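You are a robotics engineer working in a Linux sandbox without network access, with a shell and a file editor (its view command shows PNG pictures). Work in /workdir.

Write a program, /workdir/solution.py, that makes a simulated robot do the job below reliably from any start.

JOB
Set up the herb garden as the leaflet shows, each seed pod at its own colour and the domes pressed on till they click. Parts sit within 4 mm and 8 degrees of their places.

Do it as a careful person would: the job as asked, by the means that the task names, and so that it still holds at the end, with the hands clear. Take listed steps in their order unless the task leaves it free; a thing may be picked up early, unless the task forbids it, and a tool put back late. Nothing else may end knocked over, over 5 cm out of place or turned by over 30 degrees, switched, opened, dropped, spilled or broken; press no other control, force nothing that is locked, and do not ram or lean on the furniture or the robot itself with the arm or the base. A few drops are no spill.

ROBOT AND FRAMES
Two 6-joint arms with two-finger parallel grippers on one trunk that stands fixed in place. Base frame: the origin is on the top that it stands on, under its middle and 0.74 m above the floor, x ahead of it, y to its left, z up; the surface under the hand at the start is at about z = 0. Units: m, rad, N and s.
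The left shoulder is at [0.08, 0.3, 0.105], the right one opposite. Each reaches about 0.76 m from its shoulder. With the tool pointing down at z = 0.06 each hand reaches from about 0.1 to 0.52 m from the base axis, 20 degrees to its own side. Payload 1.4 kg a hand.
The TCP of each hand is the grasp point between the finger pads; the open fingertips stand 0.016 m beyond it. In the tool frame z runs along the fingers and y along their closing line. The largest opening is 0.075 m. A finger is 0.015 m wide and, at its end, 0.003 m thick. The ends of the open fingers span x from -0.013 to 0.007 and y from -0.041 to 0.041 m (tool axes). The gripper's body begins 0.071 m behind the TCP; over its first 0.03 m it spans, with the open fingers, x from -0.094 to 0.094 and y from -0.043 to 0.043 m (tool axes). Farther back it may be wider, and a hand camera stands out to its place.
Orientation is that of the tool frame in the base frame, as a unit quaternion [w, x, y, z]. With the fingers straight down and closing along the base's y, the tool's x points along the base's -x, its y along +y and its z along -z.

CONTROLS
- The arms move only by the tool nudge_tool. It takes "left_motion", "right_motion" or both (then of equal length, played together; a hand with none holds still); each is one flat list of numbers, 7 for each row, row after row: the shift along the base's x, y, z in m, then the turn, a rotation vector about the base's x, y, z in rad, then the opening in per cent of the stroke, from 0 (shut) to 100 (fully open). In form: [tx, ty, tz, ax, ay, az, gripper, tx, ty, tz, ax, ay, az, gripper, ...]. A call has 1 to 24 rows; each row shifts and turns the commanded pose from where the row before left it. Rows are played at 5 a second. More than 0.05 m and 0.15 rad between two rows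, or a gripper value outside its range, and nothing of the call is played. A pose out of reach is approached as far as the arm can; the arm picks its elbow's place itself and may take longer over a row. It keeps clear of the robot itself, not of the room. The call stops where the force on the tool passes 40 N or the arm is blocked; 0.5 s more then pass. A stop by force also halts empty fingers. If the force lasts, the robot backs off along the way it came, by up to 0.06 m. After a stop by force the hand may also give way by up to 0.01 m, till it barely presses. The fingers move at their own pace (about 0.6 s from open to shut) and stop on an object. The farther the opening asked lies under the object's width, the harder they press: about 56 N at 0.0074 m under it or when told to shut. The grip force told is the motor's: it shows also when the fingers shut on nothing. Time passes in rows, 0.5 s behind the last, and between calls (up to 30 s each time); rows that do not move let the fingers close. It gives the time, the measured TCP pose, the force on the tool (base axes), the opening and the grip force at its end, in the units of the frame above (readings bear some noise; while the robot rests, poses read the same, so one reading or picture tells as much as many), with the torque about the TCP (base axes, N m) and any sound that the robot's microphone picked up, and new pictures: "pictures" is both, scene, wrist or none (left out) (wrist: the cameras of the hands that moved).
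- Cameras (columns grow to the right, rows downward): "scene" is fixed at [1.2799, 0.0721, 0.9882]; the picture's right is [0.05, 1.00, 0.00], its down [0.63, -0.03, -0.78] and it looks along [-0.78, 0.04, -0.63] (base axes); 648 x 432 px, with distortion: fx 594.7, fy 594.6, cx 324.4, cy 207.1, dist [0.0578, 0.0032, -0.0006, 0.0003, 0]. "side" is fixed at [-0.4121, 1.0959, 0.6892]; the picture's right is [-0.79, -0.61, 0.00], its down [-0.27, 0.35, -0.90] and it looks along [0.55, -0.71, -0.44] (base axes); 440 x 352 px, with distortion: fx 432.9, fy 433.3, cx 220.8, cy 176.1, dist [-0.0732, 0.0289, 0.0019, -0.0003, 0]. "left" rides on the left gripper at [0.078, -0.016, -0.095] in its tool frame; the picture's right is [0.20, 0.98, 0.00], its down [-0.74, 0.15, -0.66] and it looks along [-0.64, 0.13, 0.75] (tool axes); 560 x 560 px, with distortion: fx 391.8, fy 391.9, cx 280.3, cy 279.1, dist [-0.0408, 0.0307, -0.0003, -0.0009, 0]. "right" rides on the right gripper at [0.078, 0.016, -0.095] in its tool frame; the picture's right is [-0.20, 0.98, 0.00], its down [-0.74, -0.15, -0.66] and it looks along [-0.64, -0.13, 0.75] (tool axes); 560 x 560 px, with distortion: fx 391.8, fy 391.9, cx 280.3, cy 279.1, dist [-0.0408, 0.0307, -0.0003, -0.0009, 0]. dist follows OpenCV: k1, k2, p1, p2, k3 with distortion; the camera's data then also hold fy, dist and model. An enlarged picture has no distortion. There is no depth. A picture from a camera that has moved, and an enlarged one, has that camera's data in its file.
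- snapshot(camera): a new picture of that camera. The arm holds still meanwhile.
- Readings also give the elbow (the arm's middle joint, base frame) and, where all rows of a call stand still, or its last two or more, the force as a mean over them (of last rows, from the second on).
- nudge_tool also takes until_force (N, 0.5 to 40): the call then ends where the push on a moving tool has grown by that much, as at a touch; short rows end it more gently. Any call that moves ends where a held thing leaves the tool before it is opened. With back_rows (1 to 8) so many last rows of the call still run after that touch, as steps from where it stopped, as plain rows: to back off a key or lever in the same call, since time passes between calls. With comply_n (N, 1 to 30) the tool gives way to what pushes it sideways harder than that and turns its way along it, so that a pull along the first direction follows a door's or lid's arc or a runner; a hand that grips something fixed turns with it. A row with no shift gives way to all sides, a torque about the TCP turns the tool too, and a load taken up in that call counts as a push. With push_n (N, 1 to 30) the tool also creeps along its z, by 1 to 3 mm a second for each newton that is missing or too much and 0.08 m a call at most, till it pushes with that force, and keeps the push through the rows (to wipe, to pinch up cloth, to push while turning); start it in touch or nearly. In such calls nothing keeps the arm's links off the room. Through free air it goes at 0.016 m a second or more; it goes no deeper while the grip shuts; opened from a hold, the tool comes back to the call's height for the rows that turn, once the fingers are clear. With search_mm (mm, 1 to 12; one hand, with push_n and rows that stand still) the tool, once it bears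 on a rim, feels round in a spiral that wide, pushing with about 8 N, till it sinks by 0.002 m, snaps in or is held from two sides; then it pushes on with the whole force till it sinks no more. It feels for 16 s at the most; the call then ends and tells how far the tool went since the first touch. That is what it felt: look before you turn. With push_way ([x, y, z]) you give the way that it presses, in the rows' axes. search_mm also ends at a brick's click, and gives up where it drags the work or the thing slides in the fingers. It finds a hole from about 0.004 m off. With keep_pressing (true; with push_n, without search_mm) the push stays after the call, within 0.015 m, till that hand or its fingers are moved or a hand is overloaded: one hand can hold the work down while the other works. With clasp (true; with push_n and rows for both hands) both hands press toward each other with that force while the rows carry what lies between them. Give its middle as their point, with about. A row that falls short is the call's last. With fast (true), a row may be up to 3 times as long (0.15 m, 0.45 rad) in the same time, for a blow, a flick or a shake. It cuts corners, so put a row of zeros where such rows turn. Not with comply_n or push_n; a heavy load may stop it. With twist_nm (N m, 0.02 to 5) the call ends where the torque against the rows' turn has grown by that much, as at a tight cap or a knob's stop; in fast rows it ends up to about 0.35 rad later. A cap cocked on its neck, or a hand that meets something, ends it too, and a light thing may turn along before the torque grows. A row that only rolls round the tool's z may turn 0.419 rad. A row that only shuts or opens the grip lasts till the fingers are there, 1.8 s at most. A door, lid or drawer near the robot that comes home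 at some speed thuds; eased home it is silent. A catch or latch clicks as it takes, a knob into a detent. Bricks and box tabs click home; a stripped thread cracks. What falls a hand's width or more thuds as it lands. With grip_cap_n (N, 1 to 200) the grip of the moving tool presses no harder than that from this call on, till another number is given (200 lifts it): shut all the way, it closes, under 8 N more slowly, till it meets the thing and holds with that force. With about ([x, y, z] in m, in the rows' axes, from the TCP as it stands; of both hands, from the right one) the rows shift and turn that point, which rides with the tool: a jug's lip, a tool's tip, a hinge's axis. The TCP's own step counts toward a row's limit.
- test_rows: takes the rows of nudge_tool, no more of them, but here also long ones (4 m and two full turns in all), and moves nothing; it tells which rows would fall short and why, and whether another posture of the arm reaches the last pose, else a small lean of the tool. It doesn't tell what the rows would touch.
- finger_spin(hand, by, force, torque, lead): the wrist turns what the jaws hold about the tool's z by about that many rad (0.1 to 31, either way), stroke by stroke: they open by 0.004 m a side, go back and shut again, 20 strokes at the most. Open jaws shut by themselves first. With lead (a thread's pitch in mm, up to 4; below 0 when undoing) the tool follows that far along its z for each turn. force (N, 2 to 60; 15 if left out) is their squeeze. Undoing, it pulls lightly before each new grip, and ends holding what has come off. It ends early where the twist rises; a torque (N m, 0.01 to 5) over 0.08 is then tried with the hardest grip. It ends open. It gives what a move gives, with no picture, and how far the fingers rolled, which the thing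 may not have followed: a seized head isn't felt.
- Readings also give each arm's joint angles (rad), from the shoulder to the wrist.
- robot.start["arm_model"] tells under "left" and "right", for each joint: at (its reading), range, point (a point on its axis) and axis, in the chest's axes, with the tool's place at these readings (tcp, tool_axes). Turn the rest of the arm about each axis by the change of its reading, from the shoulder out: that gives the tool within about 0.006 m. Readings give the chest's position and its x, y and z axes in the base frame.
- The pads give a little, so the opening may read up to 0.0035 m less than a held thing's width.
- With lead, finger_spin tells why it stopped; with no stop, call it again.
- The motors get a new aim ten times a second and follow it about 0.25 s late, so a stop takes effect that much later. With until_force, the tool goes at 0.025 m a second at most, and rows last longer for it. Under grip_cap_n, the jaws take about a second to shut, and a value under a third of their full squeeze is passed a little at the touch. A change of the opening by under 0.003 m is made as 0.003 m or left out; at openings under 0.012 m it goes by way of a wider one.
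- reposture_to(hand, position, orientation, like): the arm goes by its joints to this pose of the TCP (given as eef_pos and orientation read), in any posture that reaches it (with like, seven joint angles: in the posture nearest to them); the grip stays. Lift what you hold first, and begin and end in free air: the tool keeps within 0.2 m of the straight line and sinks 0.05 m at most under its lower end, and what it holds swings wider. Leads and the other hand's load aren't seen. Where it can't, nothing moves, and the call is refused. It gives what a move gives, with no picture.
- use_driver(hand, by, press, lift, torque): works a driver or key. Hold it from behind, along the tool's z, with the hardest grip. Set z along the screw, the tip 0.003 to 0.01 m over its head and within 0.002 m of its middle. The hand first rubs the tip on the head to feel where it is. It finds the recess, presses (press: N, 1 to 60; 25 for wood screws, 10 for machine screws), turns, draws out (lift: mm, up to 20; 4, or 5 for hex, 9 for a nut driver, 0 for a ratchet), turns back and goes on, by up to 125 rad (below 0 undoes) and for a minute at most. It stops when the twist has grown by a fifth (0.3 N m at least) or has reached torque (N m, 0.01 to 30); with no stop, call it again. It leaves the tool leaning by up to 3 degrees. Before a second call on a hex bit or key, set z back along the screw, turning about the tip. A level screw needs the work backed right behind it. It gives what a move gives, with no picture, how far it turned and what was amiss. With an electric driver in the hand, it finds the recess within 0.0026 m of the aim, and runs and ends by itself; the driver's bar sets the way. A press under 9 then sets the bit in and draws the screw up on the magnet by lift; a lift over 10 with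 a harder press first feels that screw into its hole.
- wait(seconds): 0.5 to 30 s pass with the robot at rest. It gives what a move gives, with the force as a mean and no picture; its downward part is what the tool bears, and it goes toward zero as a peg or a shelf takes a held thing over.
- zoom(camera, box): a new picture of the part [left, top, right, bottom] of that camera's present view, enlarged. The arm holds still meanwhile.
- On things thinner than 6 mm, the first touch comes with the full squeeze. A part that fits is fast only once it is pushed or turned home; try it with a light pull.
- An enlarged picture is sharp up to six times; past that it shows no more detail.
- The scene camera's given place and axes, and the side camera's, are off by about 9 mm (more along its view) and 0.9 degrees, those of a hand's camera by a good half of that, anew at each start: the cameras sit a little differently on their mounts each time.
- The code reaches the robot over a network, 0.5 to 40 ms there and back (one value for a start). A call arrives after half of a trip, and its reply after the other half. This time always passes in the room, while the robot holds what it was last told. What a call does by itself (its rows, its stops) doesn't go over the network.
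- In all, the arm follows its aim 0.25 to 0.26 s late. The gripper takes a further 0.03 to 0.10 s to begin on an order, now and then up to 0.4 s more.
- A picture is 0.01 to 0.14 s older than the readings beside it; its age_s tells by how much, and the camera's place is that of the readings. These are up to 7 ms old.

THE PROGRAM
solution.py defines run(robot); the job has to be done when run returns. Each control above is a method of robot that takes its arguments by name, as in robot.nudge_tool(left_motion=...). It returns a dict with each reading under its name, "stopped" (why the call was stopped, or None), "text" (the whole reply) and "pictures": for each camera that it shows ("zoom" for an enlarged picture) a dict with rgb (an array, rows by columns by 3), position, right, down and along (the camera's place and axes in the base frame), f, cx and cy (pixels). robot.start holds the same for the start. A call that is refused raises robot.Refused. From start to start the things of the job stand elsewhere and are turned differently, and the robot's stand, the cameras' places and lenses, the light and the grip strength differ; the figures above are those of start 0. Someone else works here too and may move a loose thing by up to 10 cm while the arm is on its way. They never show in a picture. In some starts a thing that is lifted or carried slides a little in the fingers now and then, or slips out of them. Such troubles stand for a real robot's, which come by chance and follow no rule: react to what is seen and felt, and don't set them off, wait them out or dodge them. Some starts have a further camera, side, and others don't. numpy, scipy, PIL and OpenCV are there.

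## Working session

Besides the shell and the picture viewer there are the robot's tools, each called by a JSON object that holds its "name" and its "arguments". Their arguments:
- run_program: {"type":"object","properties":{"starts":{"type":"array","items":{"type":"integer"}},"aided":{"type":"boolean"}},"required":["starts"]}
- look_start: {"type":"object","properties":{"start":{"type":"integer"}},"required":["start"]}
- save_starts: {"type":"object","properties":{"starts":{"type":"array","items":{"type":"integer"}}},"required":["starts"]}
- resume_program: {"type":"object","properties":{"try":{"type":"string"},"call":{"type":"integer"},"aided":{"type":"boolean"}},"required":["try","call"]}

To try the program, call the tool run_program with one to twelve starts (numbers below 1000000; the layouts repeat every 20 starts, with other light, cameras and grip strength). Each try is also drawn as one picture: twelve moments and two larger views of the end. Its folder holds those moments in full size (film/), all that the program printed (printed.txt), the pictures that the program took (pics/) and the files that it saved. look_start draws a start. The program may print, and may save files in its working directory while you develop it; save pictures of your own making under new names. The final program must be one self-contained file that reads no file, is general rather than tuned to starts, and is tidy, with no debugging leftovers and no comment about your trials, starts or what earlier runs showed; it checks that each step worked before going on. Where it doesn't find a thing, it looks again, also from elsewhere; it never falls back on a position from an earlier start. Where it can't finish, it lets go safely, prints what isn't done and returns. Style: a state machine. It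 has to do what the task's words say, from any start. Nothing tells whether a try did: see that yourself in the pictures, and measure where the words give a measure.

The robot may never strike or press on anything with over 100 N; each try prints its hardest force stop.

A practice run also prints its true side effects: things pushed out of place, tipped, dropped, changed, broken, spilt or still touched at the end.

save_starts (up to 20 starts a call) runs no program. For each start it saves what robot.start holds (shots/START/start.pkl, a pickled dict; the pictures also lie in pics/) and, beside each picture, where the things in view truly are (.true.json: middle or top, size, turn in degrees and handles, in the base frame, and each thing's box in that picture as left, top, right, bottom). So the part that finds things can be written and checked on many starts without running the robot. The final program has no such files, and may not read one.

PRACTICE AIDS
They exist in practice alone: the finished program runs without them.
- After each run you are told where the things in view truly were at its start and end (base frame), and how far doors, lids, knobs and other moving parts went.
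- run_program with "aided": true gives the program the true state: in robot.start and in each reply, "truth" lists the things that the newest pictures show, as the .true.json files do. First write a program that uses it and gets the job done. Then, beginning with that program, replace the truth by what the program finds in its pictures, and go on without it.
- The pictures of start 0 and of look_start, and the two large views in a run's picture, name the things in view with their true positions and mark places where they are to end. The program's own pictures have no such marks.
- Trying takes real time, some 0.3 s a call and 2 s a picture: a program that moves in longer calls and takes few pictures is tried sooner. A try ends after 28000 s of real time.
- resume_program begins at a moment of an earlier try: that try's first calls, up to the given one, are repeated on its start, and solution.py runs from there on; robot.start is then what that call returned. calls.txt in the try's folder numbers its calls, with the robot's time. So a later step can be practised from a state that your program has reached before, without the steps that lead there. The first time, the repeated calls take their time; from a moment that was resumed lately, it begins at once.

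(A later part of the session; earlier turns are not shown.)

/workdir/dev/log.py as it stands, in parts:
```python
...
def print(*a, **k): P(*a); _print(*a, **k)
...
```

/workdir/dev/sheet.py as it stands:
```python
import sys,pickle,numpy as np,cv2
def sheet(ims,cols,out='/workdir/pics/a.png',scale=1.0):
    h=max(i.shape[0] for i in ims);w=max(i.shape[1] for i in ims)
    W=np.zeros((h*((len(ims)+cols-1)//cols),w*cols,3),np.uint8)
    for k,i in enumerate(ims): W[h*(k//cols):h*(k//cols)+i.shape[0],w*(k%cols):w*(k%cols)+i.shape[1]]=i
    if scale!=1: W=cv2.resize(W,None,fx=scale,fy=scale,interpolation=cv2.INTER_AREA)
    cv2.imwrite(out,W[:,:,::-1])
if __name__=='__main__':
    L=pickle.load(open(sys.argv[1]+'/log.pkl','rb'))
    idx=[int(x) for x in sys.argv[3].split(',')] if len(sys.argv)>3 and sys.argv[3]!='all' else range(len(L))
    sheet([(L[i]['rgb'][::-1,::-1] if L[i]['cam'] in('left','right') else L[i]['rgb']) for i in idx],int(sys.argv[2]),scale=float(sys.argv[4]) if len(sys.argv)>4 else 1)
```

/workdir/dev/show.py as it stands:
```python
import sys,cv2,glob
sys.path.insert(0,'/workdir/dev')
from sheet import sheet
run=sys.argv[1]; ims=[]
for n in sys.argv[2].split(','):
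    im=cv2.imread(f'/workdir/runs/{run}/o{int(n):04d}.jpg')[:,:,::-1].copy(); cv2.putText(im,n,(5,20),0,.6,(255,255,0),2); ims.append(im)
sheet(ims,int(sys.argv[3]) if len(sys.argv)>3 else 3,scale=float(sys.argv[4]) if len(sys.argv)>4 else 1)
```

View /workdir/runs/025_start16/film.png

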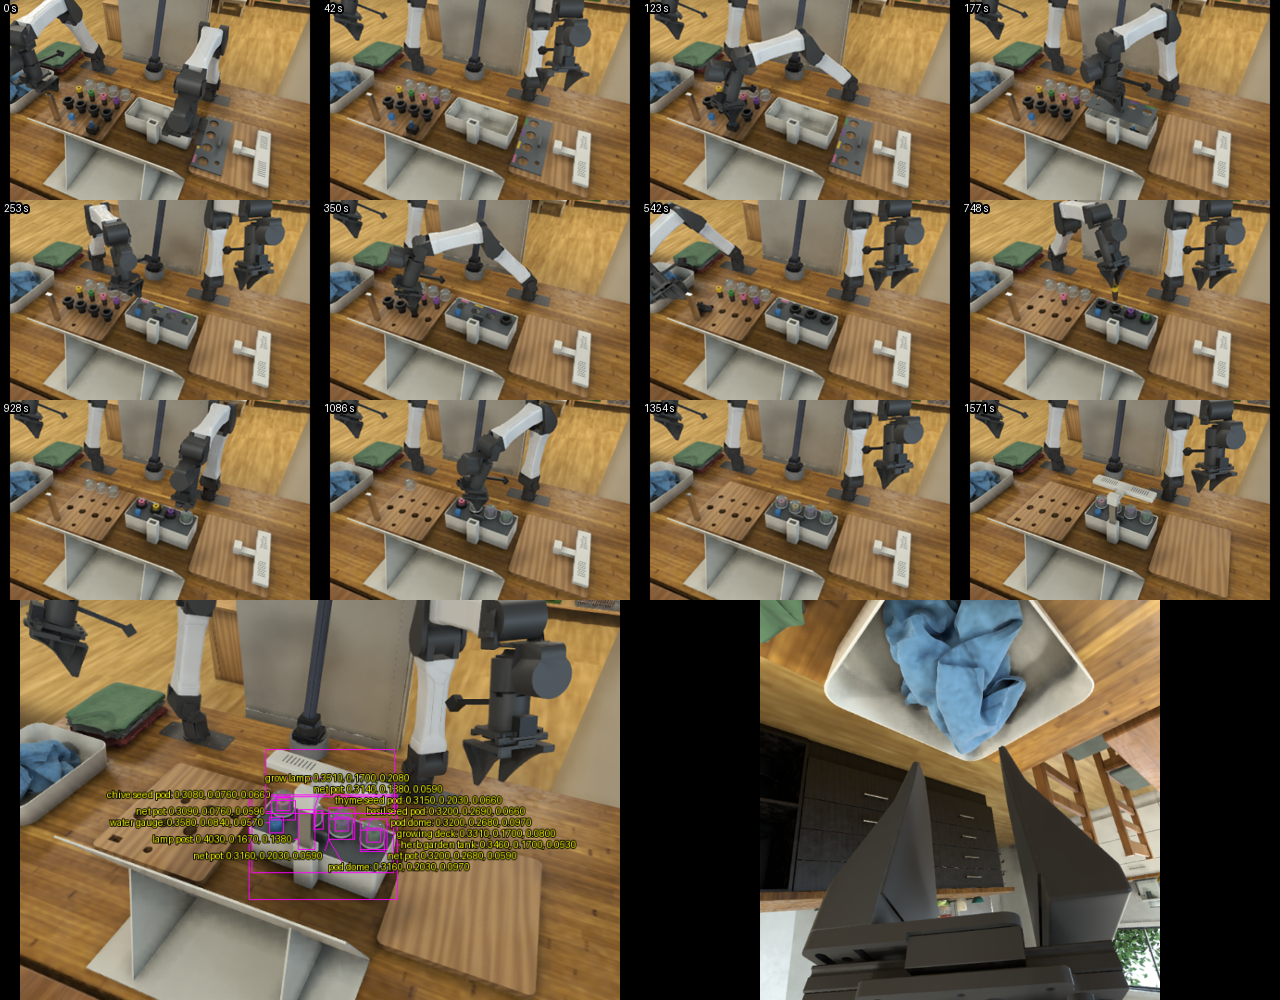

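```bash
cd /workdir; cut -c1-190 runs/025_start0/log.txt | head -70; for s in 9 15 16; do echo == $s; grep -n '!!' runs/025_start$s/log.txt | grep -v snap | cut -c1-150 | head -30; done
```

```text
SURVEY n=0 t=0 tank
green pod [ 302 -141 4 1] | purple pod [302 -79 5 2] | yellow pod [ 302 -203 4 -2] | gauge [ 458 -125 2 0] | pump [459 -34 13 0] | pot [ 379 -141 3 0] | pot [379 -79 3 0] | pot [ 379 -204 3 
CHOOSE n=30 t=58
CHOOSE n=30 t=58
plan left cost 3.0 tilt 20 az 0>-2 (0, 0, 36) from [459. -34. 13.]
REACH n=30 t=58 pump
@35 !pump:16/10c8 hand [ 0.3 -0.4 37.8 0. -0.1 0.5]
RECOVER n=35 t=103 pump !! Unseen ['pump']
FIND n=37 t=107 pump
@42 green:85/7 purple:83/9c1 gauge:80/7 pot:69/7 pot:74/7 pot:64/7 pot:69/6
adopt pump hint [459. -34. 14. -0. 1. 0.]
CHOOSE n=42 t=122
plan left cost 3.0 tilt 19 az 0>-2 (0, 0, 36) from [459. -34. 14.]
REACH n=42 t=122 pump
@46 !pump:14/10c7 hand [ 1.1 -1. 39.8 0. -0.1 0.3]
RECOVER n=46 t=136 pump !! Unseen ['pump']
FIND n=48 t=139 pump
@53 green:88/6 purple:83/9c0 gauge:81/7 pot:68/7 pot:75/7 pot:64/7 pot:69/6
adopt pump hint [459. -34. 14. -0. 1. 0.]
CHOOSE n=53 t=154
plan right cost 4.0 tilt 34 az 30>28 (0, 0, 36) from [459. -34. 14.]
REACH n=53 t=154 pump
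@55 pump:81/10 hand [-3.5 -2.3 36.2 1.1 -0.5 -0.7]
settle [1.2]
@57 pump:79/10 hand [ 0.7 3.2 40.9 -0.6 0.1 0. ]
@59 pump:77/9 hand [-0.8 -1.3 -2.3 0.1 -0.2 0. ]
GRASP n=59 t=164 pump
#61 grip_c=20 F [-2 0 0] w 11.2 g 22 z 63.5
@62 pump:78/7 hand [-0.3 -0.1 -2.7 0. -0.5 -0.2]
@64 pump:84/9 hand [ 0. 0.2 -2.8 0.4 -0.9 -0. ]
CARRY n=64 t=169 pump
ALIGN n=67 t=177 pump
@68 pump:80/9 !tank:28/3 hand [-0. 0.3 -2.9 0.6 -0.9 -0. ] seat [ 0.6 -2.5 81.9 -0.3 0.5 -0.4]
RECOVER n=68 t=177 pump !! Unseen ['tank']
FIND n=69 t=179 pump
@74 purple:87/8 pot:73/5 pot:71/7 deck:84/6 !gauge:8/8c0 !pot:8/7c0
adopt tank hint [299. 116. 0. 0. 0. -1.]
adopt gauge scan [ 446. -176. 10. 0. 0. -0.]
@77 gauge:80/7 hand [-0. 0.3 -2.9 0.6 -0.9 -0. ]
CARRY n=77 t=202 pump
ALIGN n=82 t=222 pump
@83 pump:85/8 !tank:27/3 hand [-0.2 0.2 -2.7 0.5 -0.7 0.2] seat [-2.1 -1.8 80.2 -0.5 1. 0. ]
RECOVER n=83 t=222 pump !! Unseen ['tank']
FIND n=84 t=225 pump
@92 green:80/7c0 purple:71/8 pot:64/5 pot:51/4 pot:54/6 dome:82/5 !yellow:62/6c1
adopt tank hint [300. 116. 0. 0. 0. -2.]
adopt pink pod scan [ 301. -130. 9. 0. 0. -0.]
@94 pink:79/8 hand [-0.2 0.2 -2.7 0.5 -0.7 0.2]
CARRY n=94 t=252 pump
ALIGN n=99 t=274 pump
@100 pump:86/8 !tank:26/3 hand [-0.2 0.2 -2.7 0.5 -0.6 0.3] seat [-2.4 -3.1 80.8 -0.7 0.7 -0.1]
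RECOVER n=100 t=274 pump !! Unseen ['tank']
FIND n=101 t=276 pump
@107 pot:73/7 deck:82/6 lamp:86/2
adopt tank hint [301. 116. 0. 0. -1. -2.]
CARRY n=107 t=293 pump
ALIGN n=111 t=310 pump
@112 pump:86/8 !tank:19/3 hand [-0.2 0.2 -2.7 0.5 -0.6 0.2] seat [ 0.2 -5.4 82. -0.9 0.7 0.1]
RECOVER n=112 t=310 pump !! Unseen ['tank']
FIND n=113 t=313 pump
@119 purple:86/8 gauge:83/5 pot:71/6 pot:71/7 deck:82/6
adopt tank hint [300. 116. 0. 0. -0. -2.]
CARRY n=119 t=330 pump
ALIGN n=123 t=347 pump
@124 pump:84/8 tank:32/3 hand [-0.2 0.2 -2.7 0.5 -0.6 0.3] seat [-1.9 0.2 84.7 -0.2 0.4 0.2]
@126 pump:70/8 tank:50/2 hand [-0.1 0. -2.9 0.4 -0.7 0.1] seat [ 0.3 -8. 13.1 -0.1 0.3 0.7]
settle [2.4 2.1 1. 2.7]
@131 pump:82/6 tank:63/1 hand [-0. 0. -2.9 0.4 -0.8 -0. ] seat [13.4 2.8 9.2 -0.6 -0.1 -1. ]
settle [0.9 0.2]
@134 pump:68/8 tank:45/2 hand [ 0. 0. -3. 0.4 -0.8 -0. ] seat [ 3.5 2.7 11.3 -0.2 0. 0.3]
== 9
275:#390 until_=12 !! stopped in row 2 (right hand): the force on the tool changed by as much as was asked; the commanded pose now lies on the row's l
601:RECOVER n=848 t=1415 lamp !! Unseen ['tank']
608:RECOVER n=861 t=1450 lamp !! Unseen ['tank']
615:RECOVER n=874 t=1481 lamp !! Unseen ['tank']
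622:RECOVER n=888 t=1513 lamp !! Unseen ['tank']
629:RECOVER n=902 t=1545 lamp !! Unseen ['tank']
636:RECOVER n=916 t=1577 lamp !! Unseen ['lamp']
640:RECOVER n=920 t=1587 lamp !! Unseen ['lamp']
641:#922 until_=12 !! stopped in row 5 (left hand): the force on the tool changed by as much as was asked; the commanded pose now lies on the row's li
== 15
307:#423 until_=12 !! stopped in row 2 (right hand): the force on the tool changed by as much as was asked; the commanded pose now lies on the row's l
309:#427 until_=12 !! stopped in row 2 (right hand): the force on the tool changed by as much as was asked; the commanded pose now lies on the row's l
363:#497 until_=12 !! stopped in row 3 (left hand): the force on the tool changed by as much as was asked; the commanded pose now lies on the row's li
365:#501 until_=12 !! stopped in row 4 (left hand): the force on the tool changed by as much as was asked; the commanded pose now lies on the row's li
382:#524 until_=12 !! stopped in row 3 (left hand): the force on the tool changed by as much as was asked; the commanded pose now lies on the row's li
571:#788 until_=12 !! stopped in row 3 (right hand): the force on the tool changed by as much as was asked; the commanded pose now lies on the row's l
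586:#809 until_=12 !! stopped in row 3 (right hand): the force on the tool changed by as much as was asked; the commanded pose now lies on the row's l
662:#914 !! stopped in row 5 (left hand): the held thing left the tool; the commanded pose is now the measured one F [2 2 0] w 0.0 g 0 z 124.9
663:RECOVER n=915 t=1486 lamp !! Slipped []
741:RECOVER n=1007 t=1611 lamp !! Unseen ['tank']
748:RECOVER n=1021 t=1644 lamp !! Unseen ['lamp']
752:RECOVER n=1026 t=1655 lamp !! Unseen ['lamp']
753:#1028 until_=12 !! stopped in row 5 (left hand): the force on the tool changed by as much as was asked; the commanded pose now lies on the row's l
763:RECOVER n=1036 t=1666 lamp !! Unseen ['lamp']
== 16
213:#302 !! stopped in row 9 (right hand): the held thing left the tool; the commanded pose is now the measured one F [-3 0 -1] w 26.2 g 0 z 225.5
214:RECOVER n=303 t=507 pot !! Slipped []
227:#323 !! stopped in row 5 (right hand): the force on the tool passed its limit at 50 N (the readings are from after the stop); the commanded pose i
229:RECOVER n=323 t=548 pot !! Blocked []
230:#324 !! right hand out of reach, approached as far as the arm can: row 2 (row 2: joint 4 at its end (1 is at the shoulder); short by 0.01 m and 0.
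232:#325 !! right hand out of reach, approached as far as the arm can: row 1 (row 1: joint 4 at its end (1 is at the shoulder); short by 0.008 m and 0
410:#551 until_=12 !! stopped in row 4 (left hand): the force on the tool changed by as much as was asked; the commanded pose now lies on the row's li
```

```bash
cd /workdir; echo == 16; awk '/REACH.*post/{p=1} p' runs/025_start16/log.txt | cut -c1-170; echo == 9;  awk '/REACH.*lamp/{p=1} p' runs/025_start9/log.txt | cut -c1-170 | head -42
```

```text
== 16
REACH n=786 t=1347 post
@790 post:90/8 hand [-1.3 0.6 42.9 -0.1 -0. -0.1]
@792 post:76/3 hand [-1. 0. -1.7 0.2 -0. 0.1]
GRASP n=792 t=1362 post
#794 grip_c=25 F [-1 -1 0] w 23.5 g 24 z 95.2
@795 post:86/4 hand [-4.9 0.1 -3.5 0.7 -0.4 0.2]
@797 post:59/4 hand [-4.2 0.2 -4.1 0.9 -0.7 0.4]
CARRY n=797 t=1367 post
ALIGN n=800 t=1374 post
@801 post:61/5 hand [-3.7 0. -4.2 0.7 -0.8 0.5] seat [ 0.5 -0.4 23.4 0.3 -0.3 -0.3]
@803 post:60/3 hand [-3.9 0.1 -4.2 0.8 -0.7 0.4] seat [-1.8 -1.1 4.9 -0.6 0.2 0.4]
settle [2.6 2.5 1.5 2.3]
@808 post:61/5 hand [-3.9 0.1 -4.2 0.8 -0.6 0.4] seat [-1.2 1.8 5.9 0. 0.3 0. ]
settle [1.9 2.5 1.6 1.7]
@813 post:59/4 hand [-4.1 0.1 -4.2 0.9 -0.4 0.6] seat [-1.3 -0.9 7.2 -0.1 0.3 -0. ]
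settle [2.1 2.4 1.3 1.5]
@818 post:63/4 hand [-4.3 0.1 -4.2 0.9 -0.3 0.8] seat [1.4 1.3 7.6 0.3 0.2 0.2]
INSERT n=818 t=1400 post
#819 until_=12 F [2 3 3] w 23.5 g 23 z 109.1
#820 push_n=10 F [ 1 0 10] w 23.5 g 24 z 108.1
RELEASE n=820 t=1404 post
CHECK n=823 t=1409 post
@824 post:75/8 hand [-0.2 -1.5 41.1 1.9 -1.8 -0.8] seat [ 3.2 -3.2 1.2 -0.4 -2.7 0.5]
CHOOSE n=824 t=1409
plan left cost 3.4 tilt 28 az -0>-4 (0, 0, 77) from [234. -47. 18.]
REACH n=824 t=1409 post
@830 post:72/8 hand [ 2. 0.9 42.3 -1.2 0.3 -0.8]
settle [1.]
@832 post:70/8 hand [-0.3 -0.5 38.9 -0.5 -0.2 -0.3]
@834 post:69/4 hand [-1.6 -0.3 -2.3 0.5 -0. -0.2]
GRASP n=834 t=1430 post
#836 grip_c=25 F [ 0 -3 1] w 23.5 g 23 z 109.6
@837 post:66/5 hand [-0.5 0.2 -2.4 0.6 0.2 0. ]
@839 post:92/5 hand [ 0.8 -0.2 -1.5 0.3 0.4 0.2]
CARRY n=839 t=1434 post
ALIGN n=842 t=1442 post
@843 tank:81/3 post:77/6 hand [-0.3 -0.4 -1. 0.2 1.2 0.4] seat [-0.7 -0.2 57.1 0.3 1.1 0. ]
@845 tank:89/3 post:68/5 hand [-0.1 -0.5 -0.7 0.2 1.2 0.7] seat [ 1.7 -0.7 45. 0.1 -0.4 -0.4]
settle [1.5 1.6 1.1 1.6]
@850 tank:83/3 post:74/6 hand [-0.4 -0.4 -0.5 0.4 1.4 0.7] seat [-1.4 0.7 45. 0.2 0.5 -0. ]
settle [0.5]
@852 tank:86/3 post:66/6 hand [-0.4 -0.3 -0.4 0.4 1.4 0.7] seat [ 0.6 -0. 45. -0. -0.2 0.1]
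INSERT n=852 t=1454 post
#853 until_=12 F [ 8 -4 4] w 23.5 g 24 z 165.6
@854 tank:88/3 post:81/2 hand [-0.8 -0.2 -0.2 0.4 1.7 0.8] seat [ 1.6 0.2 5. -0.1 -0.2 0. ]
#855 push_n=10 F [ 0 0 10] w 23.5 g 23 z 156.6
@856 tank:88/4 hand [-2.5 -0.2 -3.6 0.4 1.7 0.8] seat [ 5.1 -0.7 1. -0.7 -2.5 -0.1]
RELEASE n=856 t=1460 post
CHECK n=860 t=1465 post
@861 tank:86/3 post:87/7 hand [-0.4 -0.3 37.9 0.8 1.7 1.3] seat [ 1.8 0.7 -1.2 0.2 0.1 -0.6]
CHOOSE n=861 t=1465
plan left STAGE cost 3.7 tilt 1 az 91>121 (-45, 0, 3.5) from [337. 465. 16.]
REACH n=861 t=1465 lamp
@865 lamp:57/6 hand [ 1.2 -1.1 37.8 0.6 0.8 -0.1] seat [ -5.9 -22.3 -0.1 0.5 0.1 -30. ]
@867 lamp:84/5 hand [-0.9 1.3 -1.3 -0.3 -0.5 0.2] seat [ -6.1 -22.4 -0.2 0.5 0.1 -30. ]
GRASP n=867 t=1478 lamp
#869 grip_c=40 F [0 0 0] w 27.5 g 39 z 35.6
@870 lamp:85/4 hand [-1.2 -0.3 -1.1 -0.6 -0.3 0.1] seat [ -6. -21.4 0.5 0.1 0. -30. ]
@872 lamp:87/4 hand [-1.2 -0.1 -1.1 -0.4 -0.3 -0.2] seat [ -5.2 -23.7 21.6 -0.2 -0.3 -29.7]
CARRY n=872 t=1483 lamp
ALIGN n=875 t=1490 lamp
@876 lamp:88/4 hand [-1.2 -0. -1.1 -0.3 -0.2 -0.4] seat [-3. -2.3 20.2 -0.5 -0.4 0.2]
settle [0.9]
@878 lamp:88/4 hand [-1.2 -0. -1.1 -0.3 -0.2 -0.4] seat [-1.2 -0.4 23.4 0.3 0.4 -0.1]
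@880 lamp:88/4 hand [-1.2 0. -1.1 -0.3 -0.2 -0.4] seat [ 1.6 -0.5 5.6 -0.3 0.1 -0.1]
settle [0.9 1.5 2.8 2.4]
@885 lamp:88/4 hand [-1.2 0. -1.1 -0.3 -0.2 -0.4] seat [-0.5 -2.3 4.4 0. 0.1 0. ]
settle [1.7 2.1 0.7 1.4]
@890 lamp:88/4 hand [-1.2 0. -1.1 -0.3 -0.2 -0.4] seat [ 0.2 -1.4 4.1 -0.3 -0.1 0.2]
settle [0.5]
@892 lamp:88/4 hand [-1.2 0. -1.1 -0.3 -0.2 -0.4] seat [-0.5 0.3 4.7 0.1 -0. -0.1]
INSERT n=892 t=1512 lamp
#893 until_=12 F [0 0 0] w 27.5 g 39 z 36.4
#894 push_n=10 F [ 3 4 11] w 27.5 g 38 z 34.4
RELEASE n=894 t=1516 lamp
CHECK n=897 t=1520 lamp
@898 lamp:81/6 hand [-2.4 -0.8 41.6 -0.2 1.7 -0.5] seat [ 0.6 -0.2 -0.2 -0.3 -1.9 -0.2]
CHOOSE n=898 t=1520
plan left cost 4.5 tilt 26 az -59>-5 (-45, 0, 3.5) from [360. 470. 16.]
REACH n=898 t=1520 lamp
@903 lamp:88/5 hand [-1.4 -0.2 39.8 0.1 0.3 -0.4]
@905 lamp:68/6 hand [-0.7 1.2 -2.3 -0.5 0.6 0.1]
GRASP n=905 t=1536 lamp
#907 grip_c=40 F [0 2 0] w 27.8 g 39 z 34.1
@908 lamp:80/4 hand [-2.6 -1.1 -2.9 -1.6 2.4 -0.8]
@910 lamp:80/4 hand [-2.7 -1.3 -2.9 -1.9 2.5 -1. ]
CARRY n=910 t=1540 lamp
ALIGN n=913 t=1550 lamp
@914 tank:54/2 lamp:74/4 hand [-2.8 -1.2 -2.8 -2.1 2.5 -1.1] seat [-2.6 1.1 39.3 0.2 -0.5 -0. ]
settle [1.3]
@916 tank:53/2 lamp:76/3 hand [-2.8 -1.2 -2.8 -2.1 2.5 -1.1] seat [-0.9 1. 35.1 0.3 0. 0.2]
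@918 tank:76/2 lamp:78/4 hand [-2.8 -1.3 -2.8 -2.1 2.5 -1.1] seat [-0. 0.6 20.1 -0. -0.1 -0. ]
INSERT n=918 t=1553 lamp
#919 until_=12 F [ 2 -1 2] w 27.8 g 39 z 218.0
@920 tank:78/1 lamp:78/4 hand [-2.9 -1.2 -2.7 -1.9 2.4 -0.9] seat [ 2.4 -0.7 5.9 -0.6 -1.1 0.2]
#921 push_n=10 F [-1 -1 10] w 27.8 g 39 z 210.8
@922 tank:78/1 lamp:80/3 hand [-2.9 -1.2 -2.7 -1.8 2.6 -0.9] seat [ 1.2 0.9 1.2 -2. -3.4 1.1]
RELEASE n=922 t=1558 lamp
CHECK n=926 t=1564 lamp
@927 lamp:67/7 hand [-0.1 0.1 34.6 -2.1 0.7 -1.7] seat [ 0.5 0.1 -1.8 -0.9 -2.2 1.2]
CHOOSE n=927 t=1564
FINISH n=927 t=1564 lamp
The herb garden is set up.
labels [[151, 0, 0, 0], [0, 241, 0, 14], [5, 0, 282, 0], [0, 1, 0, 215]]
real 2215
== 9
REACH n=759 t=1285 lamp
@763 lamp:71/6 hand [ 4.4 0.1 42.7 0. 0.9 0.1] seat [ -5.9 -22.5 -0.1 0.4 0. -30. ]
settle [1.6 1.2]
@766 lamp:77/6 hand [ 0.2 0.8 41.4 -0.2 0.3 -0.2] seat [ -5.9 -22.5 -0.1 0.4 0. -30. ]
@768 lamp:56/6 hand [ 0.9 -0.7 -0.2 -0. 0.2 -0. ] seat [ -6. -22.5 -0.1 0.4 -0. -30. ]
GRASP n=768 t=1302 lamp
#770 grip_c=40 F [0 0 1] w 27.6 g 36 z 37.5
@771 lamp:84/4 hand [ 0.9 0.5 -1.5 -0.1 -0.3 -0.4] seat [ -5.8 -23.1 1.3 0.5 0.4 -29.6]
@773 lamp:84/4 hand [ 0.9 0.6 -1.5 -0.2 -0.2 -0.4] seat [ -5.5 -24.1 20.4 -0. -0.1 -29.6]
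CARRY n=773 t=1306 lamp
ALIGN n=776 t=1314 lamp
@777 lamp:88/4 hand [ 0.9 0.4 -1.2 -0.4 0. -0.1] seat [-2.6 -2.6 20.6 -0.5 -0.3 -0.3]
settle [1.6]
@779 lamp:88/4 hand [ 0.9 0.4 -1.2 -0.5 0.1 -0.1] seat [ 1. 0.9 20.5 -0.1 -0.1 0.1]
@781 lamp:85/4 hand [ 0.9 0.4 -1.1 -0.5 0.1 -0.2] seat [-0.2 -2.3 4.2 -0.2 -0.1 -0.1]
settle [0.8 0.6 0.7 0.6]
@786 lamp:87/4 hand [ 0.9 0.4 -1.1 -0.5 0.1 -0.1] seat [-0.5 0.4 6.8 0.3 0.2 -0. ]
INSERT n=786 t=1325 lamp
#787 until_=12 F [-2 -4 1] w 27.6 g 37 z 38.1
#788 push_n=10 F [ 4 3 10] w 27.6 g 37 z 37.1
RELEASE n=788 t=1329 lamp
CHECK n=791 t=1333 lamp
@792 lamp:86/6 hand [ 1.5 0. 42.2 0.2 1.3 0.1] seat [ 0.2 -2.3 0.2 0.2 -1.6 -0.3]
CHOOSE n=792 t=1333
plan left cost 5.1 tilt 26 az -58>6 (-45, 0, 3.5) from [340. 487. 16.]
REACH n=792 t=1333 lamp
@797 lamp:96/4 hand [-2.2 2.3 38.8 0.1 0.4 -0.3]
settle [2.2 1.2]
@800 lamp:97/5 hand [-0.8 1.3 41.1 0.1 -0. 0.1]
@802 lamp:71/6 hand [ 0.6 1. -0.8 -0.4 0. 0. ]
GRASP n=802 t=1353 lamp
#804 grip_c=40 F [0 2 0] w 27.7 g 37 z 38.4
@805 lamp:70/4 hand [-1.5 -1. -1.9 -1.4 1.9 -0.6]
@807 lamp:69/4 hand [-1. -1.3 -2.5 -1.6 2.2 -0.8]
CARRY n=807 t=1358 lamp
ALIGN n=810 t=1368 lamp
@811 tank:72/1 lamp:70/4 hand [-1.2 -0.9 -2.2 -1.4 2.1 -0.6] seat [-1.3 2.2 38. -0.6 -0.3 -0.3]
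settle [0.7]
@813 tank:79/1 lamp:71/4 hand [-1.4 -0.8 -2. -1.3 2. -0.5] seat [ 1.2 1. 35.3 0.3 0. -0.3]
@815 tank:79/1 lamp:71/4 hand [-1.6 -0.7 -1.7 -1.3 2. -0.5] seat [ 5.4 1.4 20.7 -0.3 -0. -0.3]
settle [0.6]
@817 tank:81/1 lamp:71/4 hand [-1.7 -0.6 -1.6 -1.3 1.9 -0.5] seat [ 1.9 -0.4 21.2 0.3 -0.1 0.3]
```

```bash
cd /workdir; sed -n 205,290p runs/025_start16/log.txt | cut -c1-200
```

```text
@294 pot:74/7 hand [-2.3 -0.3 -3.3 0.1 -0.6 0.1]
settle [1.3]
@296 pot:74/7 hand [ 0.4 -1.4 1.8 0.4 0.3 0.2]
GRASP n=296 t=498 pot
#298 grip_c=7 F [-3 0 0] w 41.3 g 4 z 70.3
@299 pot:68/8 hand [-0.8 0.3 2.1 1.3 0.1 -0.1]
@301 pot:74/8 hand [-0.8 0.3 2.1 1.3 0.1 -0.1]
CARRY n=301 t=503 pot
#302 !! stopped in row 9 (right hand): the held thing left the tool; the commanded pose is now the measured one F [-3 0 -1] w 26.2 g 0 z 225.5
RECOVER n=303 t=507 pot !! Slipped []
FIND n=304 t=509 pot
@306 green:89/8 purple:87/8 yellow:85/8 pink:93/8 pot:49/3 pot:41/2 tank:64/5 deck:65/5 lamp:70/1 dome:82/6 dome:75/6 dome:84/6 post:84/8
adopt pot scan [ 399. -212. 25. 45. 64. -60.]
@309 pot:58/5 hand [-96.7 -15.8 216.3 11.2 60.5 29.9]
CHOOSE n=309 t=524
plan right cost 4.8 tilt 45 az -42>55 (0, 0, 48.5) from [ 398. -212. 26.]
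REACH n=309 t=524 pot
@312 pot:70/7 hand [-6.1 -9.6 48.1 0.6 -0.1 -0.4]
settle [10.1 9.5 9.2 9.6]
@317 pot:71/7 hand [-6. -9.3 47.9 1. -0.1 0. ]
settle [9.4 8.1 7.6 5.1]
@322 pot:57/7 hand [-9.4 -9.7 49. -0.2 7.6 -0.3]
#323 !! stopped in row 5 (right hand): the force on the tool passed its limit at 50 N (the readings are from after the stop); the commanded pose is now the measured one F [ 3 -1 1] w 56.3 g 0 z 106.2
settle []
RECOVER n=323 t=548 pot !! Blocked []
#324 !! right hand out of reach, approached as far as the arm can: row 2 (row 2: joint 4 at its end (1 is at the shoulder); short by 0.01 m and 0.07 rad) F [ 1 -1 2] w 56.3 g 0 z 103.2
FIND n=324 t=549 pot
#325 !! right hand out of reach, approached as far as the arm can: row 1 (row 1: joint 4 at its end (1 is at the shoulder); short by 0.008 m and 0.035 rad) F [0 0 1] w 56.3 g 0 z 103.2
@326 yellow:86/4 pot:33/7 post:75/7
CHOOSE n=326 t=550
plan right cost 6.0 tilt 40 az -47>55 (0, 0, 48.5) from [ 394. -213. 25.]
REACH n=326 t=550 pot
@328 pot:72/7 hand [12.5 7.6 34.6 -0.7 -9.4 0.7]
settle [2.4 1.7]
@331 pot:64/7 hand [ 1.7 0.4 40.8 -0.1 0.4 -0.2]
@333 pot:62/7 hand [-0. 0. 0.2 -0.4 -0.2 -0.1]
GRASP n=333 t=559 pot
#335 grip_c=7 F [-2 1 0] w 40.5 g 8 z 53.6
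@336 pot:60/8 hand [ 0.1 -0.3 0.5 -0.5 0.5 0. ]
@338 pot:59/8 hand [ 0. -0.3 0.7 -0.4 0.6 0. ]
CARRY n=338 t=564 pot
ALIGN n=342 t=577 pot
@343 pot:63/8 tank:82/3 hand [-6.1 -0. 6.3 0. 7. -0.6] seat [ 3.8 1.5 56.6 -4.1 5.5 -0. ]
settle [1.8 1.8 0.9]
@347 pot:64/8 tank:72/2 hand [-6.1 -0.2 6.3 -0.1 7. -0.5] seat [ 0.3 0.9 61.5 0.2 0.1 0.1]
@349 pot:56/8 tank:64/3 hand [-6.2 -0.2 6.3 -0.1 7. -0.4] seat [-1.9 -0.8 44.5 -0.5 0.4 0.1]
settle [2.6 0.6]
@352 pot:58/8 tank:65/3 hand [-6.3 -0.3 6.4 -0.1 7.1 -0.4] seat [ 0.2 0.7 48.5 0.1 -0. 0.1]
INSERT n=352 t=589 pot
#353 until_=12 F [ 1 -2 4] w 39.3 g 4 z 91.4
@354 pot:60/5 tank:65/5 hand [-6. -1.1 6.2 -0.5 6.6 0.1] seat [-0.7 -1. 2.7 0.6 -0.5 -0.1]
#355 push_n=4 F [-1 -3 7] w 39.3 g 4 z 88.2
@356 pot:44/3 tank:74/5 hand [-6.5 -1.5 5.5 -0.5 6.3 0.2] seat [ 4.9 1.8 1.5 1.7 -2.5 -0.2]
RELEASE n=356 t=596 pot
CHECK n=360 t=601 pot
@361 pot:56/6 tank:64/5 hand [-4.9 -1.7 45.1 -0.3 5.1 -0.1] seat [-3.9 -2.7 3.8 0.2 -0.8 -0.4]
@364 pot:69/7 hand [ -4.6 -2.8 58.5 17.1 -31.9 57.3] seat [-2.8 -2.9 2.8 -0.5 0.6 -0.4]
CHOOSE n=364 t=608
plan left cost 3.5 tilt 25 az -61>-4 (0, 0, 56) from [ 303. -172. 4.]
REACH n=364 t=608 green pod
@369 green:87/8 hand [-1.7 -5.7 36.1 0.8 -0.5 0. ]
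settle [6.3 1.4]
@372 green:86/8 hand [-0.6 1. 39.4 -0.1 -0.5 -0.3]
@374 green:86/8 hand [ 3.8 -0. 2.7 0. 0.8 -0. ]
settle [3.5 1.6 1. ]
@378 green:85/8 hand [-0.4 1.2 -0.3 -0.1 -0. -0.1]
GRASP n=378 t=640 green pod
#380 grip_c=7 F [ 1 -2 2] w 23.0 g 8 z 80.7
@381 green:73/8 hand [-1.2 -0.2 0.1 -0.9 0.6 0.3]
@383 green:85/8 hand [-1.1 -0.2 0.3 -1.1 -0.2 0.4]
CARRY n=383 t=645 green pod
ALIGN n=387 t=656 green pod
@388 green:90/8 tank:75/3 hand [-0.9 -0.2 0.1 -1.1 -0.5 0.4] seat [ 1.1 -0.5 65.1 -0.5 -0.2 -0.7]
@390 green:93/8 tank:81/3 hand [-0.9 -0.3 0.1 -1.1 -0.6 0.4] seat [-0.1 1.4 52. -0. 0. 0.2]
settle [1.6 0.9 1. 1.1]
@395 green:93/8 tank:78/3 hand [-0.8 -0.3 0. -1.2 -0.6 0.4] seat [-0.4 -1.1 54.1 0.1 -0. -0.2]
INSERT n=395 t=665 green pod
#396 until_=12 F [2 0 2] w 23.0 g 8 z 111.3
@397 green:96/4 tank:73/4 hand [-0.8 -0.3 -0.1 -1.1 -0.6 0.4] seat [-0.2 -0.1 3.8 -0. -0.1 0.2]
#398 push_n=4 F [2 1 8] w 22.7 g 7 z 106.6
@399 green:70/3 tank:79/3 hand [-1.6 -0.3 -0.4 -1.1 -0.2 0.4] seat [ 2.4 -5.1 -0. -1.6 -0.5 0.2]
RELEASE n=399 t=672 green pod
CHECK n=402 t=676 green pod
@403 green:87/5 tank:81/4 hand [ 1.9 -0.8 44. -1.2 -0.1 0.3] seat [-0.4 0.3 0.4 -0.6 -0.4 0.2]
CHOOSE n=403 t=676
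plan left cost 3.0 tilt 10 az -60>-19 (0, 0, 56) from [305. -48. 4.]
```

```bash
cd /workdir; echo == 9;  awk '/REACH.*lamp/{p=1} p' runs/025_start9/log.txt | cut -c1-170 | sed -n 43,85p; echo == 15; awk '/REACH.*lamp/{p=1} p' runs/025_start15/log.txt | cut -c1-170 | sed -n '22,125p' | grep -v '^settle'
```

```text
== 9
settle [0.2]
@819 tank:65/1 lamp:70/4 hand [-1.8 -0.6 -1.4 -1.3 1.9 -0.5] seat [ 2.1 -0. 19.9 0.1 -0.5 -0. ]
settle [0.8 0.7 0.6]
@823 tank:76/1 lamp:69/4 hand [-1.9 -0.6 -1.3 -1.3 1.8 -0.5] seat [ 2.6 1. 21.1 0. -0.1 -0. ]
INSERT n=823 t=1381 lamp
#824 until_=12 F [ 2 -1 6] w 27.7 g 37 z 226.9
@825 tank:55/1 lamp:72/4 hand [-2. -0.6 -1.2 -1.3 1.7 -0.5] seat [ 3.3 0.2 14.8 -1.1 -2.7 0. ]
#827 until_=12 F [ 0 -1 5] w 27.7 g 37 z 227.3
@828 tank:85/1 lamp:71/4 hand [-2. -0.6 -1.1 -1.3 1.7 -0.6] seat [ 3.4 -0.7 14.4 -1.1 -2.4 -0.9]
#830 until_=12 F [ 1 -2 6] w 27.7 g 37 z 227.1
@831 tank:73/1 lamp:67/4 hand [-2.2 -0.2 -0.8 -1.1 1.6 -0.4] seat [ 4.4 -0.8 13.9 -1.7 -2.4 -1.4]
CARRY n=833 t=1399 lamp
ALIGN n=834 t=1400 lamp
@835 tank:53/1 lamp:68/4 hand [-2.6 0.2 -0.3 -0.8 1.4 -0.2] seat [-1.7 -0.5 33.9 -0.3 0.5 -0.5]
@837 tank:68/1 lamp:66/4 hand [-2.9 0.1 0.1 -0.9 1.2 -0.3] seat [ 1.2 0.3 25.3 -0.1 -0.8 -0.3]
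settle [0.3]
@839 tank:78/1 lamp:67/4 hand [-3.2 0.1 0.4 -1. 1.1 -0.3] seat [ 6.8 -6.4 20.8 0. -0.1 -0.3]
settle [0.5]
@841 tank:78/1 lamp:70/4 hand [-3.4 0.2 0.7 -1. 1. -0.3] seat [ 6.9 -5.1 20.9 0.1 -0.2 -0.3]
settle [1. 0.2]
@844 tank:71/1 lamp:69/4 hand [-3.5 0.2 0.9 -1. 1. -0.3] seat [10. 3.1 19.2 -0.1 0.4 -0.4]
INSERT n=844 t=1410 lamp
#845 until_=12 F [ 2 1 -1] w 27.7 g 37 z 215.4
@846 lamp:69/4 hand [-3.6 0.4 1.1 -1. 0.9 -0.3] seat [-1.2 -1.3 1.3 -0. -0.2 -0.4]
#847 push_n=10 F [ 5 -2 3] w 27.7 g 37 z 165.4
@848 !tank:1/3 hand [-24.8 -0.3 -42.5 -1. 0.9 -0.3] seat [-1.9 -1. -0. -0.2 -0.3 -0.3]
RECOVER n=848 t=1415 lamp !! Unseen ['tank']
FIND n=849 t=1417 lamp
@855
adopt tank hint [283. 158. -0. -4. 3. 6.]
CARRY n=855 t=1434 lamp
ALIGN n=860 t=1450 lamp
@861 !tank:1/3 hand [-24.8 -0.3 -42.5 -1. 0.9 -0.3] seat [-2.5 -4.3 54.3 -2.2 -3.5 -0.5]
RECOVER n=861 t=1450 lamp !! Unseen ['tank']
FIND n=862 t=1452 lamp
@868
adopt tank hint [286. 161. -2. 0. -1. 6.]
CARRY n=868 t=1467 lamp
ALIGN n=873 t=1481 lamp
@874 !tank:6/3 hand [-24.8 -0.3 -42.5 -1. 0.9 -0.3] seat [ 1. 0.1 53.2 -1.8 -2.7 0.2]
RECOVER n=874 t=1481 lamp !! Unseen ['tank']
FIND n=876 t=1484 lamp
@882
== 15
GRASP n=925 t=1500 lamp
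#927 grip_c=40 F [0 0 1] w 27.5 g 32 z 34.3
@928 lamp:88/4 hand [ 0.3 0.5 -1.7 0. -1.1 -0.4] seat [ -6.5 -23.9 2.1 -0.3 1. -29.8]
@931 lamp:90/4 hand [ 0.3 0.5 -1.9 0.1 -1.1 -0.4] seat [ -7.1 -23.4 24.8 -0.1 1.1 -29.6]
CARRY n=931 t=1505 lamp
ALIGN n=934 t=1512 lamp
@935 lamp:88/4 hand [ 0.3 0.5 -1.8 0.1 -1.1 -0.4] seat [-0.9 -0.4 20.9 0. -0. -0.1]
@937 lamp:89/4 hand [ 0.3 0.5 -1.8 0.1 -1.1 -0.4] seat [0.7 0.5 5.5 0. 0. 0. ]
INSERT n=937 t=1514 lamp
#938 until_=12 F [2 1 2] w 27.5 g 32 z 35.3
#939 push_n=10 F [ 3 2 11] w 27.5 g 32 z 34.4
RELEASE n=939 t=1517 lamp
CHECK n=942 t=1521 lamp
@943 lamp:78/6 hand [-0.7 0.2 40.4 0.6 -0.5 -0.4] seat [-0.7 -1.8 3.1 0.1 -0.8 -0.3]
CHOOSE n=943 t=1521
plan left cost 4.9 tilt 26 az -60>0 (-45, 0, 3.5) from [350. 471. 18.]
REACH n=943 t=1521 lamp
@948 lamp:67/7 hand [-4.2 -0.5 35.2 -0.5 0.9 0.2]
@951 lamp:88/5 hand [-2.1 1.1 39.7 -0.1 0.1 0.2]
@953 lamp:66/6 hand [-0.7 0.6 -1.4 -0.7 0.3 0.2]
GRASP n=953 t=1541 lamp
#955 grip_c=40 F [-1 -2 0] w 27.5 g 32 z 34.9
@956 lamp:84/3c28 hand [-2.9 -0.4 -2. -1.2 2.2 -0.3]
@958 lamp:83/3 hand [-3.1 -0.3 -1.7 -1.4 2.2 -0.3]
CARRY n=958 t=1545 lamp
ALIGN n=961 t=1555 lamp
@962 tank:59/2 lamp:90/3 hand [-3.4 0.1 -1.4 -1.2 2.1 -0.2] seat [-2. 1.6 38.8 -0. -0.2 -0.4]
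@964 tank:75/1 lamp:88/3 hand [-3.6 0.1 -1.1 -1.2 2.1 -0.2] seat [-0.9 0.5 35.1 0.2 -0.1 0.2]
@966 tank:74/1 lamp:88/3 hand [-3.8 0.1 -0.9 -1.3 2. -0.2] seat [ 0.4 -0.8 20.7 -0.2 -0.1 -0.3]
INSERT n=966 t=1558 lamp
#967 until_=12 F [0 0 1] w 27.5 g 32 z 222.2
@968 lamp:88/3 !tank:13/1 hand [-3.9 0.2 -0.8 -1.2 1.8 -0.2] seat [ 2.3 -0.2 8.7 -0.7 -1.6 0.1]
#969 push_n=10 F [-1 -1 10] w 27.5 g 33 z 204.8
@970 tank:89/1 lamp:86/3 hand [-3.9 -0.3 -0.9 -1.7 2.3 -0.5] seat [11.9 -0.3 -6.4 -1.4 -3. -0.1]
RELEASE n=970 t=1563 lamp
CHECK n=973 t=1568 lamp
@974 lamp:72/5 hand [ 1.9 -0.1 42.6 -1.5 0.7 -0.3] seat [19.6 -2.6 -8.1 0.3 0.2 -0.6]
@976 lamp:56/5 hand [-18. 5. 136.4 -9.8 20.9 -84.8] seat [14. -3.1 -6.5 0.9 -0.3 0.1]
CHOOSE n=976 t=1574
plan left cost 4.6 tilt 28 az 1>1 (-45, 0, 3.5) from [372. 159. 186.]
REACH n=976 t=1574 lamp
@978 lamp:85/4 hand [ 4.7 2.2 34.4 -0. -1.1 -0.1] seat [14.6 -3.1 -5.6 1. -0.4 0.4]
@981 lamp:87/5 hand [-0.2 0.2 41. -0.2 0.3 -0.3] seat [14.7 -3.2 -5.3 1.1 -0.3 0.4]
@983 lamp:61/6 hand [-0.7 -0.2 -3.3 0.5 -0.5 -0. ] seat [14.7 -3.2 -5.3 1.1 -0.4 0.4]
@985 lamp:61/6 hand [-0. -0.1 -0.2 -0.1 -0.1 0.1] seat [14.7 -3.2 -5.3 1.1 -0.4 0.4]
GRASP n=985 t=1588 lamp
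#987 grip_c=40 F [-1 1 -1] w 27.5 g 32 z 204.2
@988 lamp:66/4 hand [-2.1 -0.3 -1.3 -0.1 1.7 -0.5] seat [15.3 -3.1 -5.1 0.9 1.5 0.9]
@990 tank:79/1 lamp:66/4 hand [-2.7 -0.4 -0.7 -0.3 1.6 -0.7] seat [15.6 -3. 10.7 1.1 2.3 1.4]
CARRY n=990 t=1592 lamp
ALIGN n=993 t=1596 lamp
@994 tank:72/1 lamp:68/5 hand [-2.7 -0.7 -0.6 -0.6 1.6 -0.8] seat [ 0.7 0.5 35.2 -0.4 -0.1 0.8]
@996 tank:78/1 lamp:67/4 hand [-2.8 -0.5 -0.5 -0.6 1.6 -0.8] seat [ 5.3 -1.8 20. 0.2 0.2 1.2]
@999 tank:82/1 lamp:66/4 hand [-2.9 -0.4 -0.4 -0.5 1.5 -0.8] seat [ 6.4 -1.2 19.1 -0.2 0.3 0.9]
@1001 tank:77/1 lamp:65/4 hand [-2.9 -0.4 -0.3 -0.5 1.5 -0.8] seat [ 4.7 -0.5 20.3 0.1 -0.2 1.1]
@1003 tank:76/1 lamp:66/4 hand [-3. -0.3 -0.2 -0.5 1.5 -0.8] seat [ 5.5 0.9 20.2 0. 0.1 1. ]
INSERT n=1003 t=1606 lamp
#1004 until_=12 F [ 0 0 -2] w 27.5 g 32 z 210.1
@1005 lamp:66/4 hand [-3.2 -0.2 0.1 -0.4 1.4 -0.7] seat [ 0.7 -1.3 1.7 -0.2 -0.3 -0.5]
#1006 push_n=10 F [ 3 -2 1] w 27.5 g 32 z 160.1
@1007 !tank:11/2 hand [-24.5 -0.2 -43. -0.4 1.4 -0.7] seat [-2.8 -0.5 -0. -0.1 -0.2 -0.7]
RECOVER n=1007 t=1611 lamp !! Unseen ['tank']
FIND n=1008 t=1613 lamp
@1015
adopt tank hint [281. 163. -1. -0. -0. 1.]
CARRY n=1015 t=1629 lamp
ALIGN n=1020 t=1644 lamp
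@1021 !tank:1/2 hand [-24.5 -0.2 -43. -0.4 1.4 -0.7] seat [ 2.4 -0.4 59.2 -1.7 -4.2 -0.4]
RECOVER n=1021 t=1644 lamp !! Unseen ['lamp']
CARRY n=1023 t=1647 lamp
ALIGN n=1025 t=1655 lamp
@1026 hand [-24.5 -0.2 -43. -0.4 1.4 -0.7] seat [ 1. -0.4 47.8 0.9 0.3 -0. ]
RECOVER n=1026 t=1655 lamp !! Unseen ['lamp']
#1028 until_=12 !! stopped in row 5 (left hand): the force on the tool changed by as much as was asked; the commanded pose now lies on the row's line, as far along as the
RELEASE n=1029 t=1659 lamp
CHECK n=1031 t=1662 lamp
@1032 !lamp:36/3c0 hand [-25.7 0.2 -4.4 -0.5 1.4 -0.6] seat [ 0.7 -1. 48.8 0.8 0.2 0.1]
CHOOSE n=1032 t=1662
plan left cost 5.6 tilt 21 az -60>1 (-45, 0, 3.5) from [350. 470. 67.]
REACH n=1032 t=1662 lamp
@1034 lamp:33/5c30 hand [ 0. -4.2 40. -2.8 -1.8 0.9]
@1036 !lamp:14/5 hand [-0. -1.2 40. 0.3 -0.3 -0.2]
RECOVER n=1036 t=1666 lamp !! Unseen ['lamp']
Not done: lamp
labels [[137, 1, 0, 0], [2, 70, 0, 142], [8, 0, 184, 0], [0, 10, 0, 192]]
real 2656
```

```bash
cd /workdir; python dev/show.py 025_start16 903,910,914,918,922,927 3 0.8
```

```text
(no output)
```

View /workdir/pics/a.png

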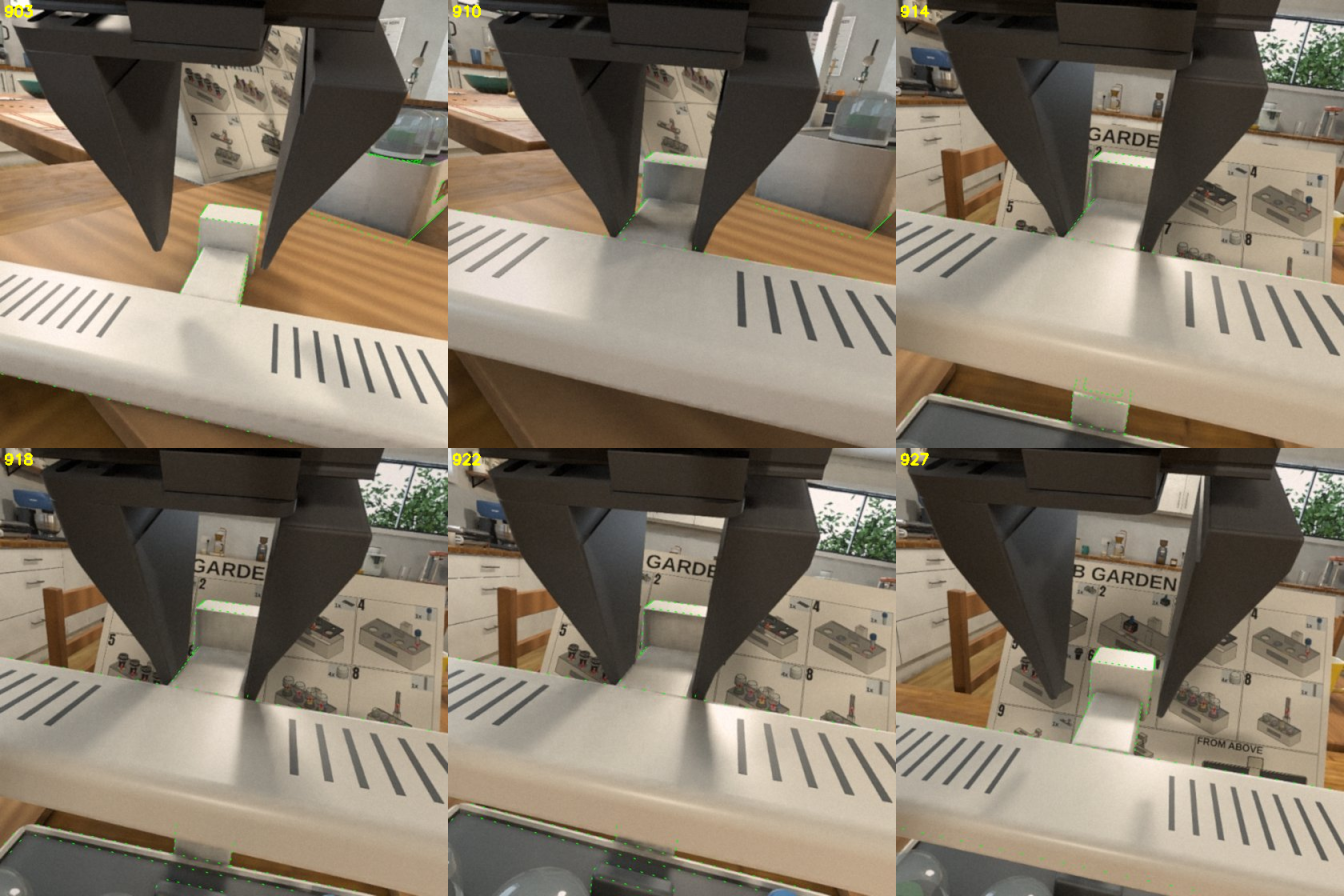

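```bash
cd /workdir; python - <<'EOF'
import json,glob
f=sorted(glob.glob('shots/0/pics/*scene*.true.json'))[0]
for t in json.load(open(f)):
    t=t if isinstance(t,dict) else None
    if t and any(k in str(t) for k in ('lamp',)): print(t)
EOF
ls shots/0/pics; python dev/show.py 025_start16 865,867,872,898,905,908 3 0.8
```

```text
000_left.json
000_left.png
000_left.true.json
000_right.json
000_right.png
000_right.true.json
000_scene.json
000_scene.png
000_scene.true.json
000_side.json
000_side.png
000_side.true.json
```

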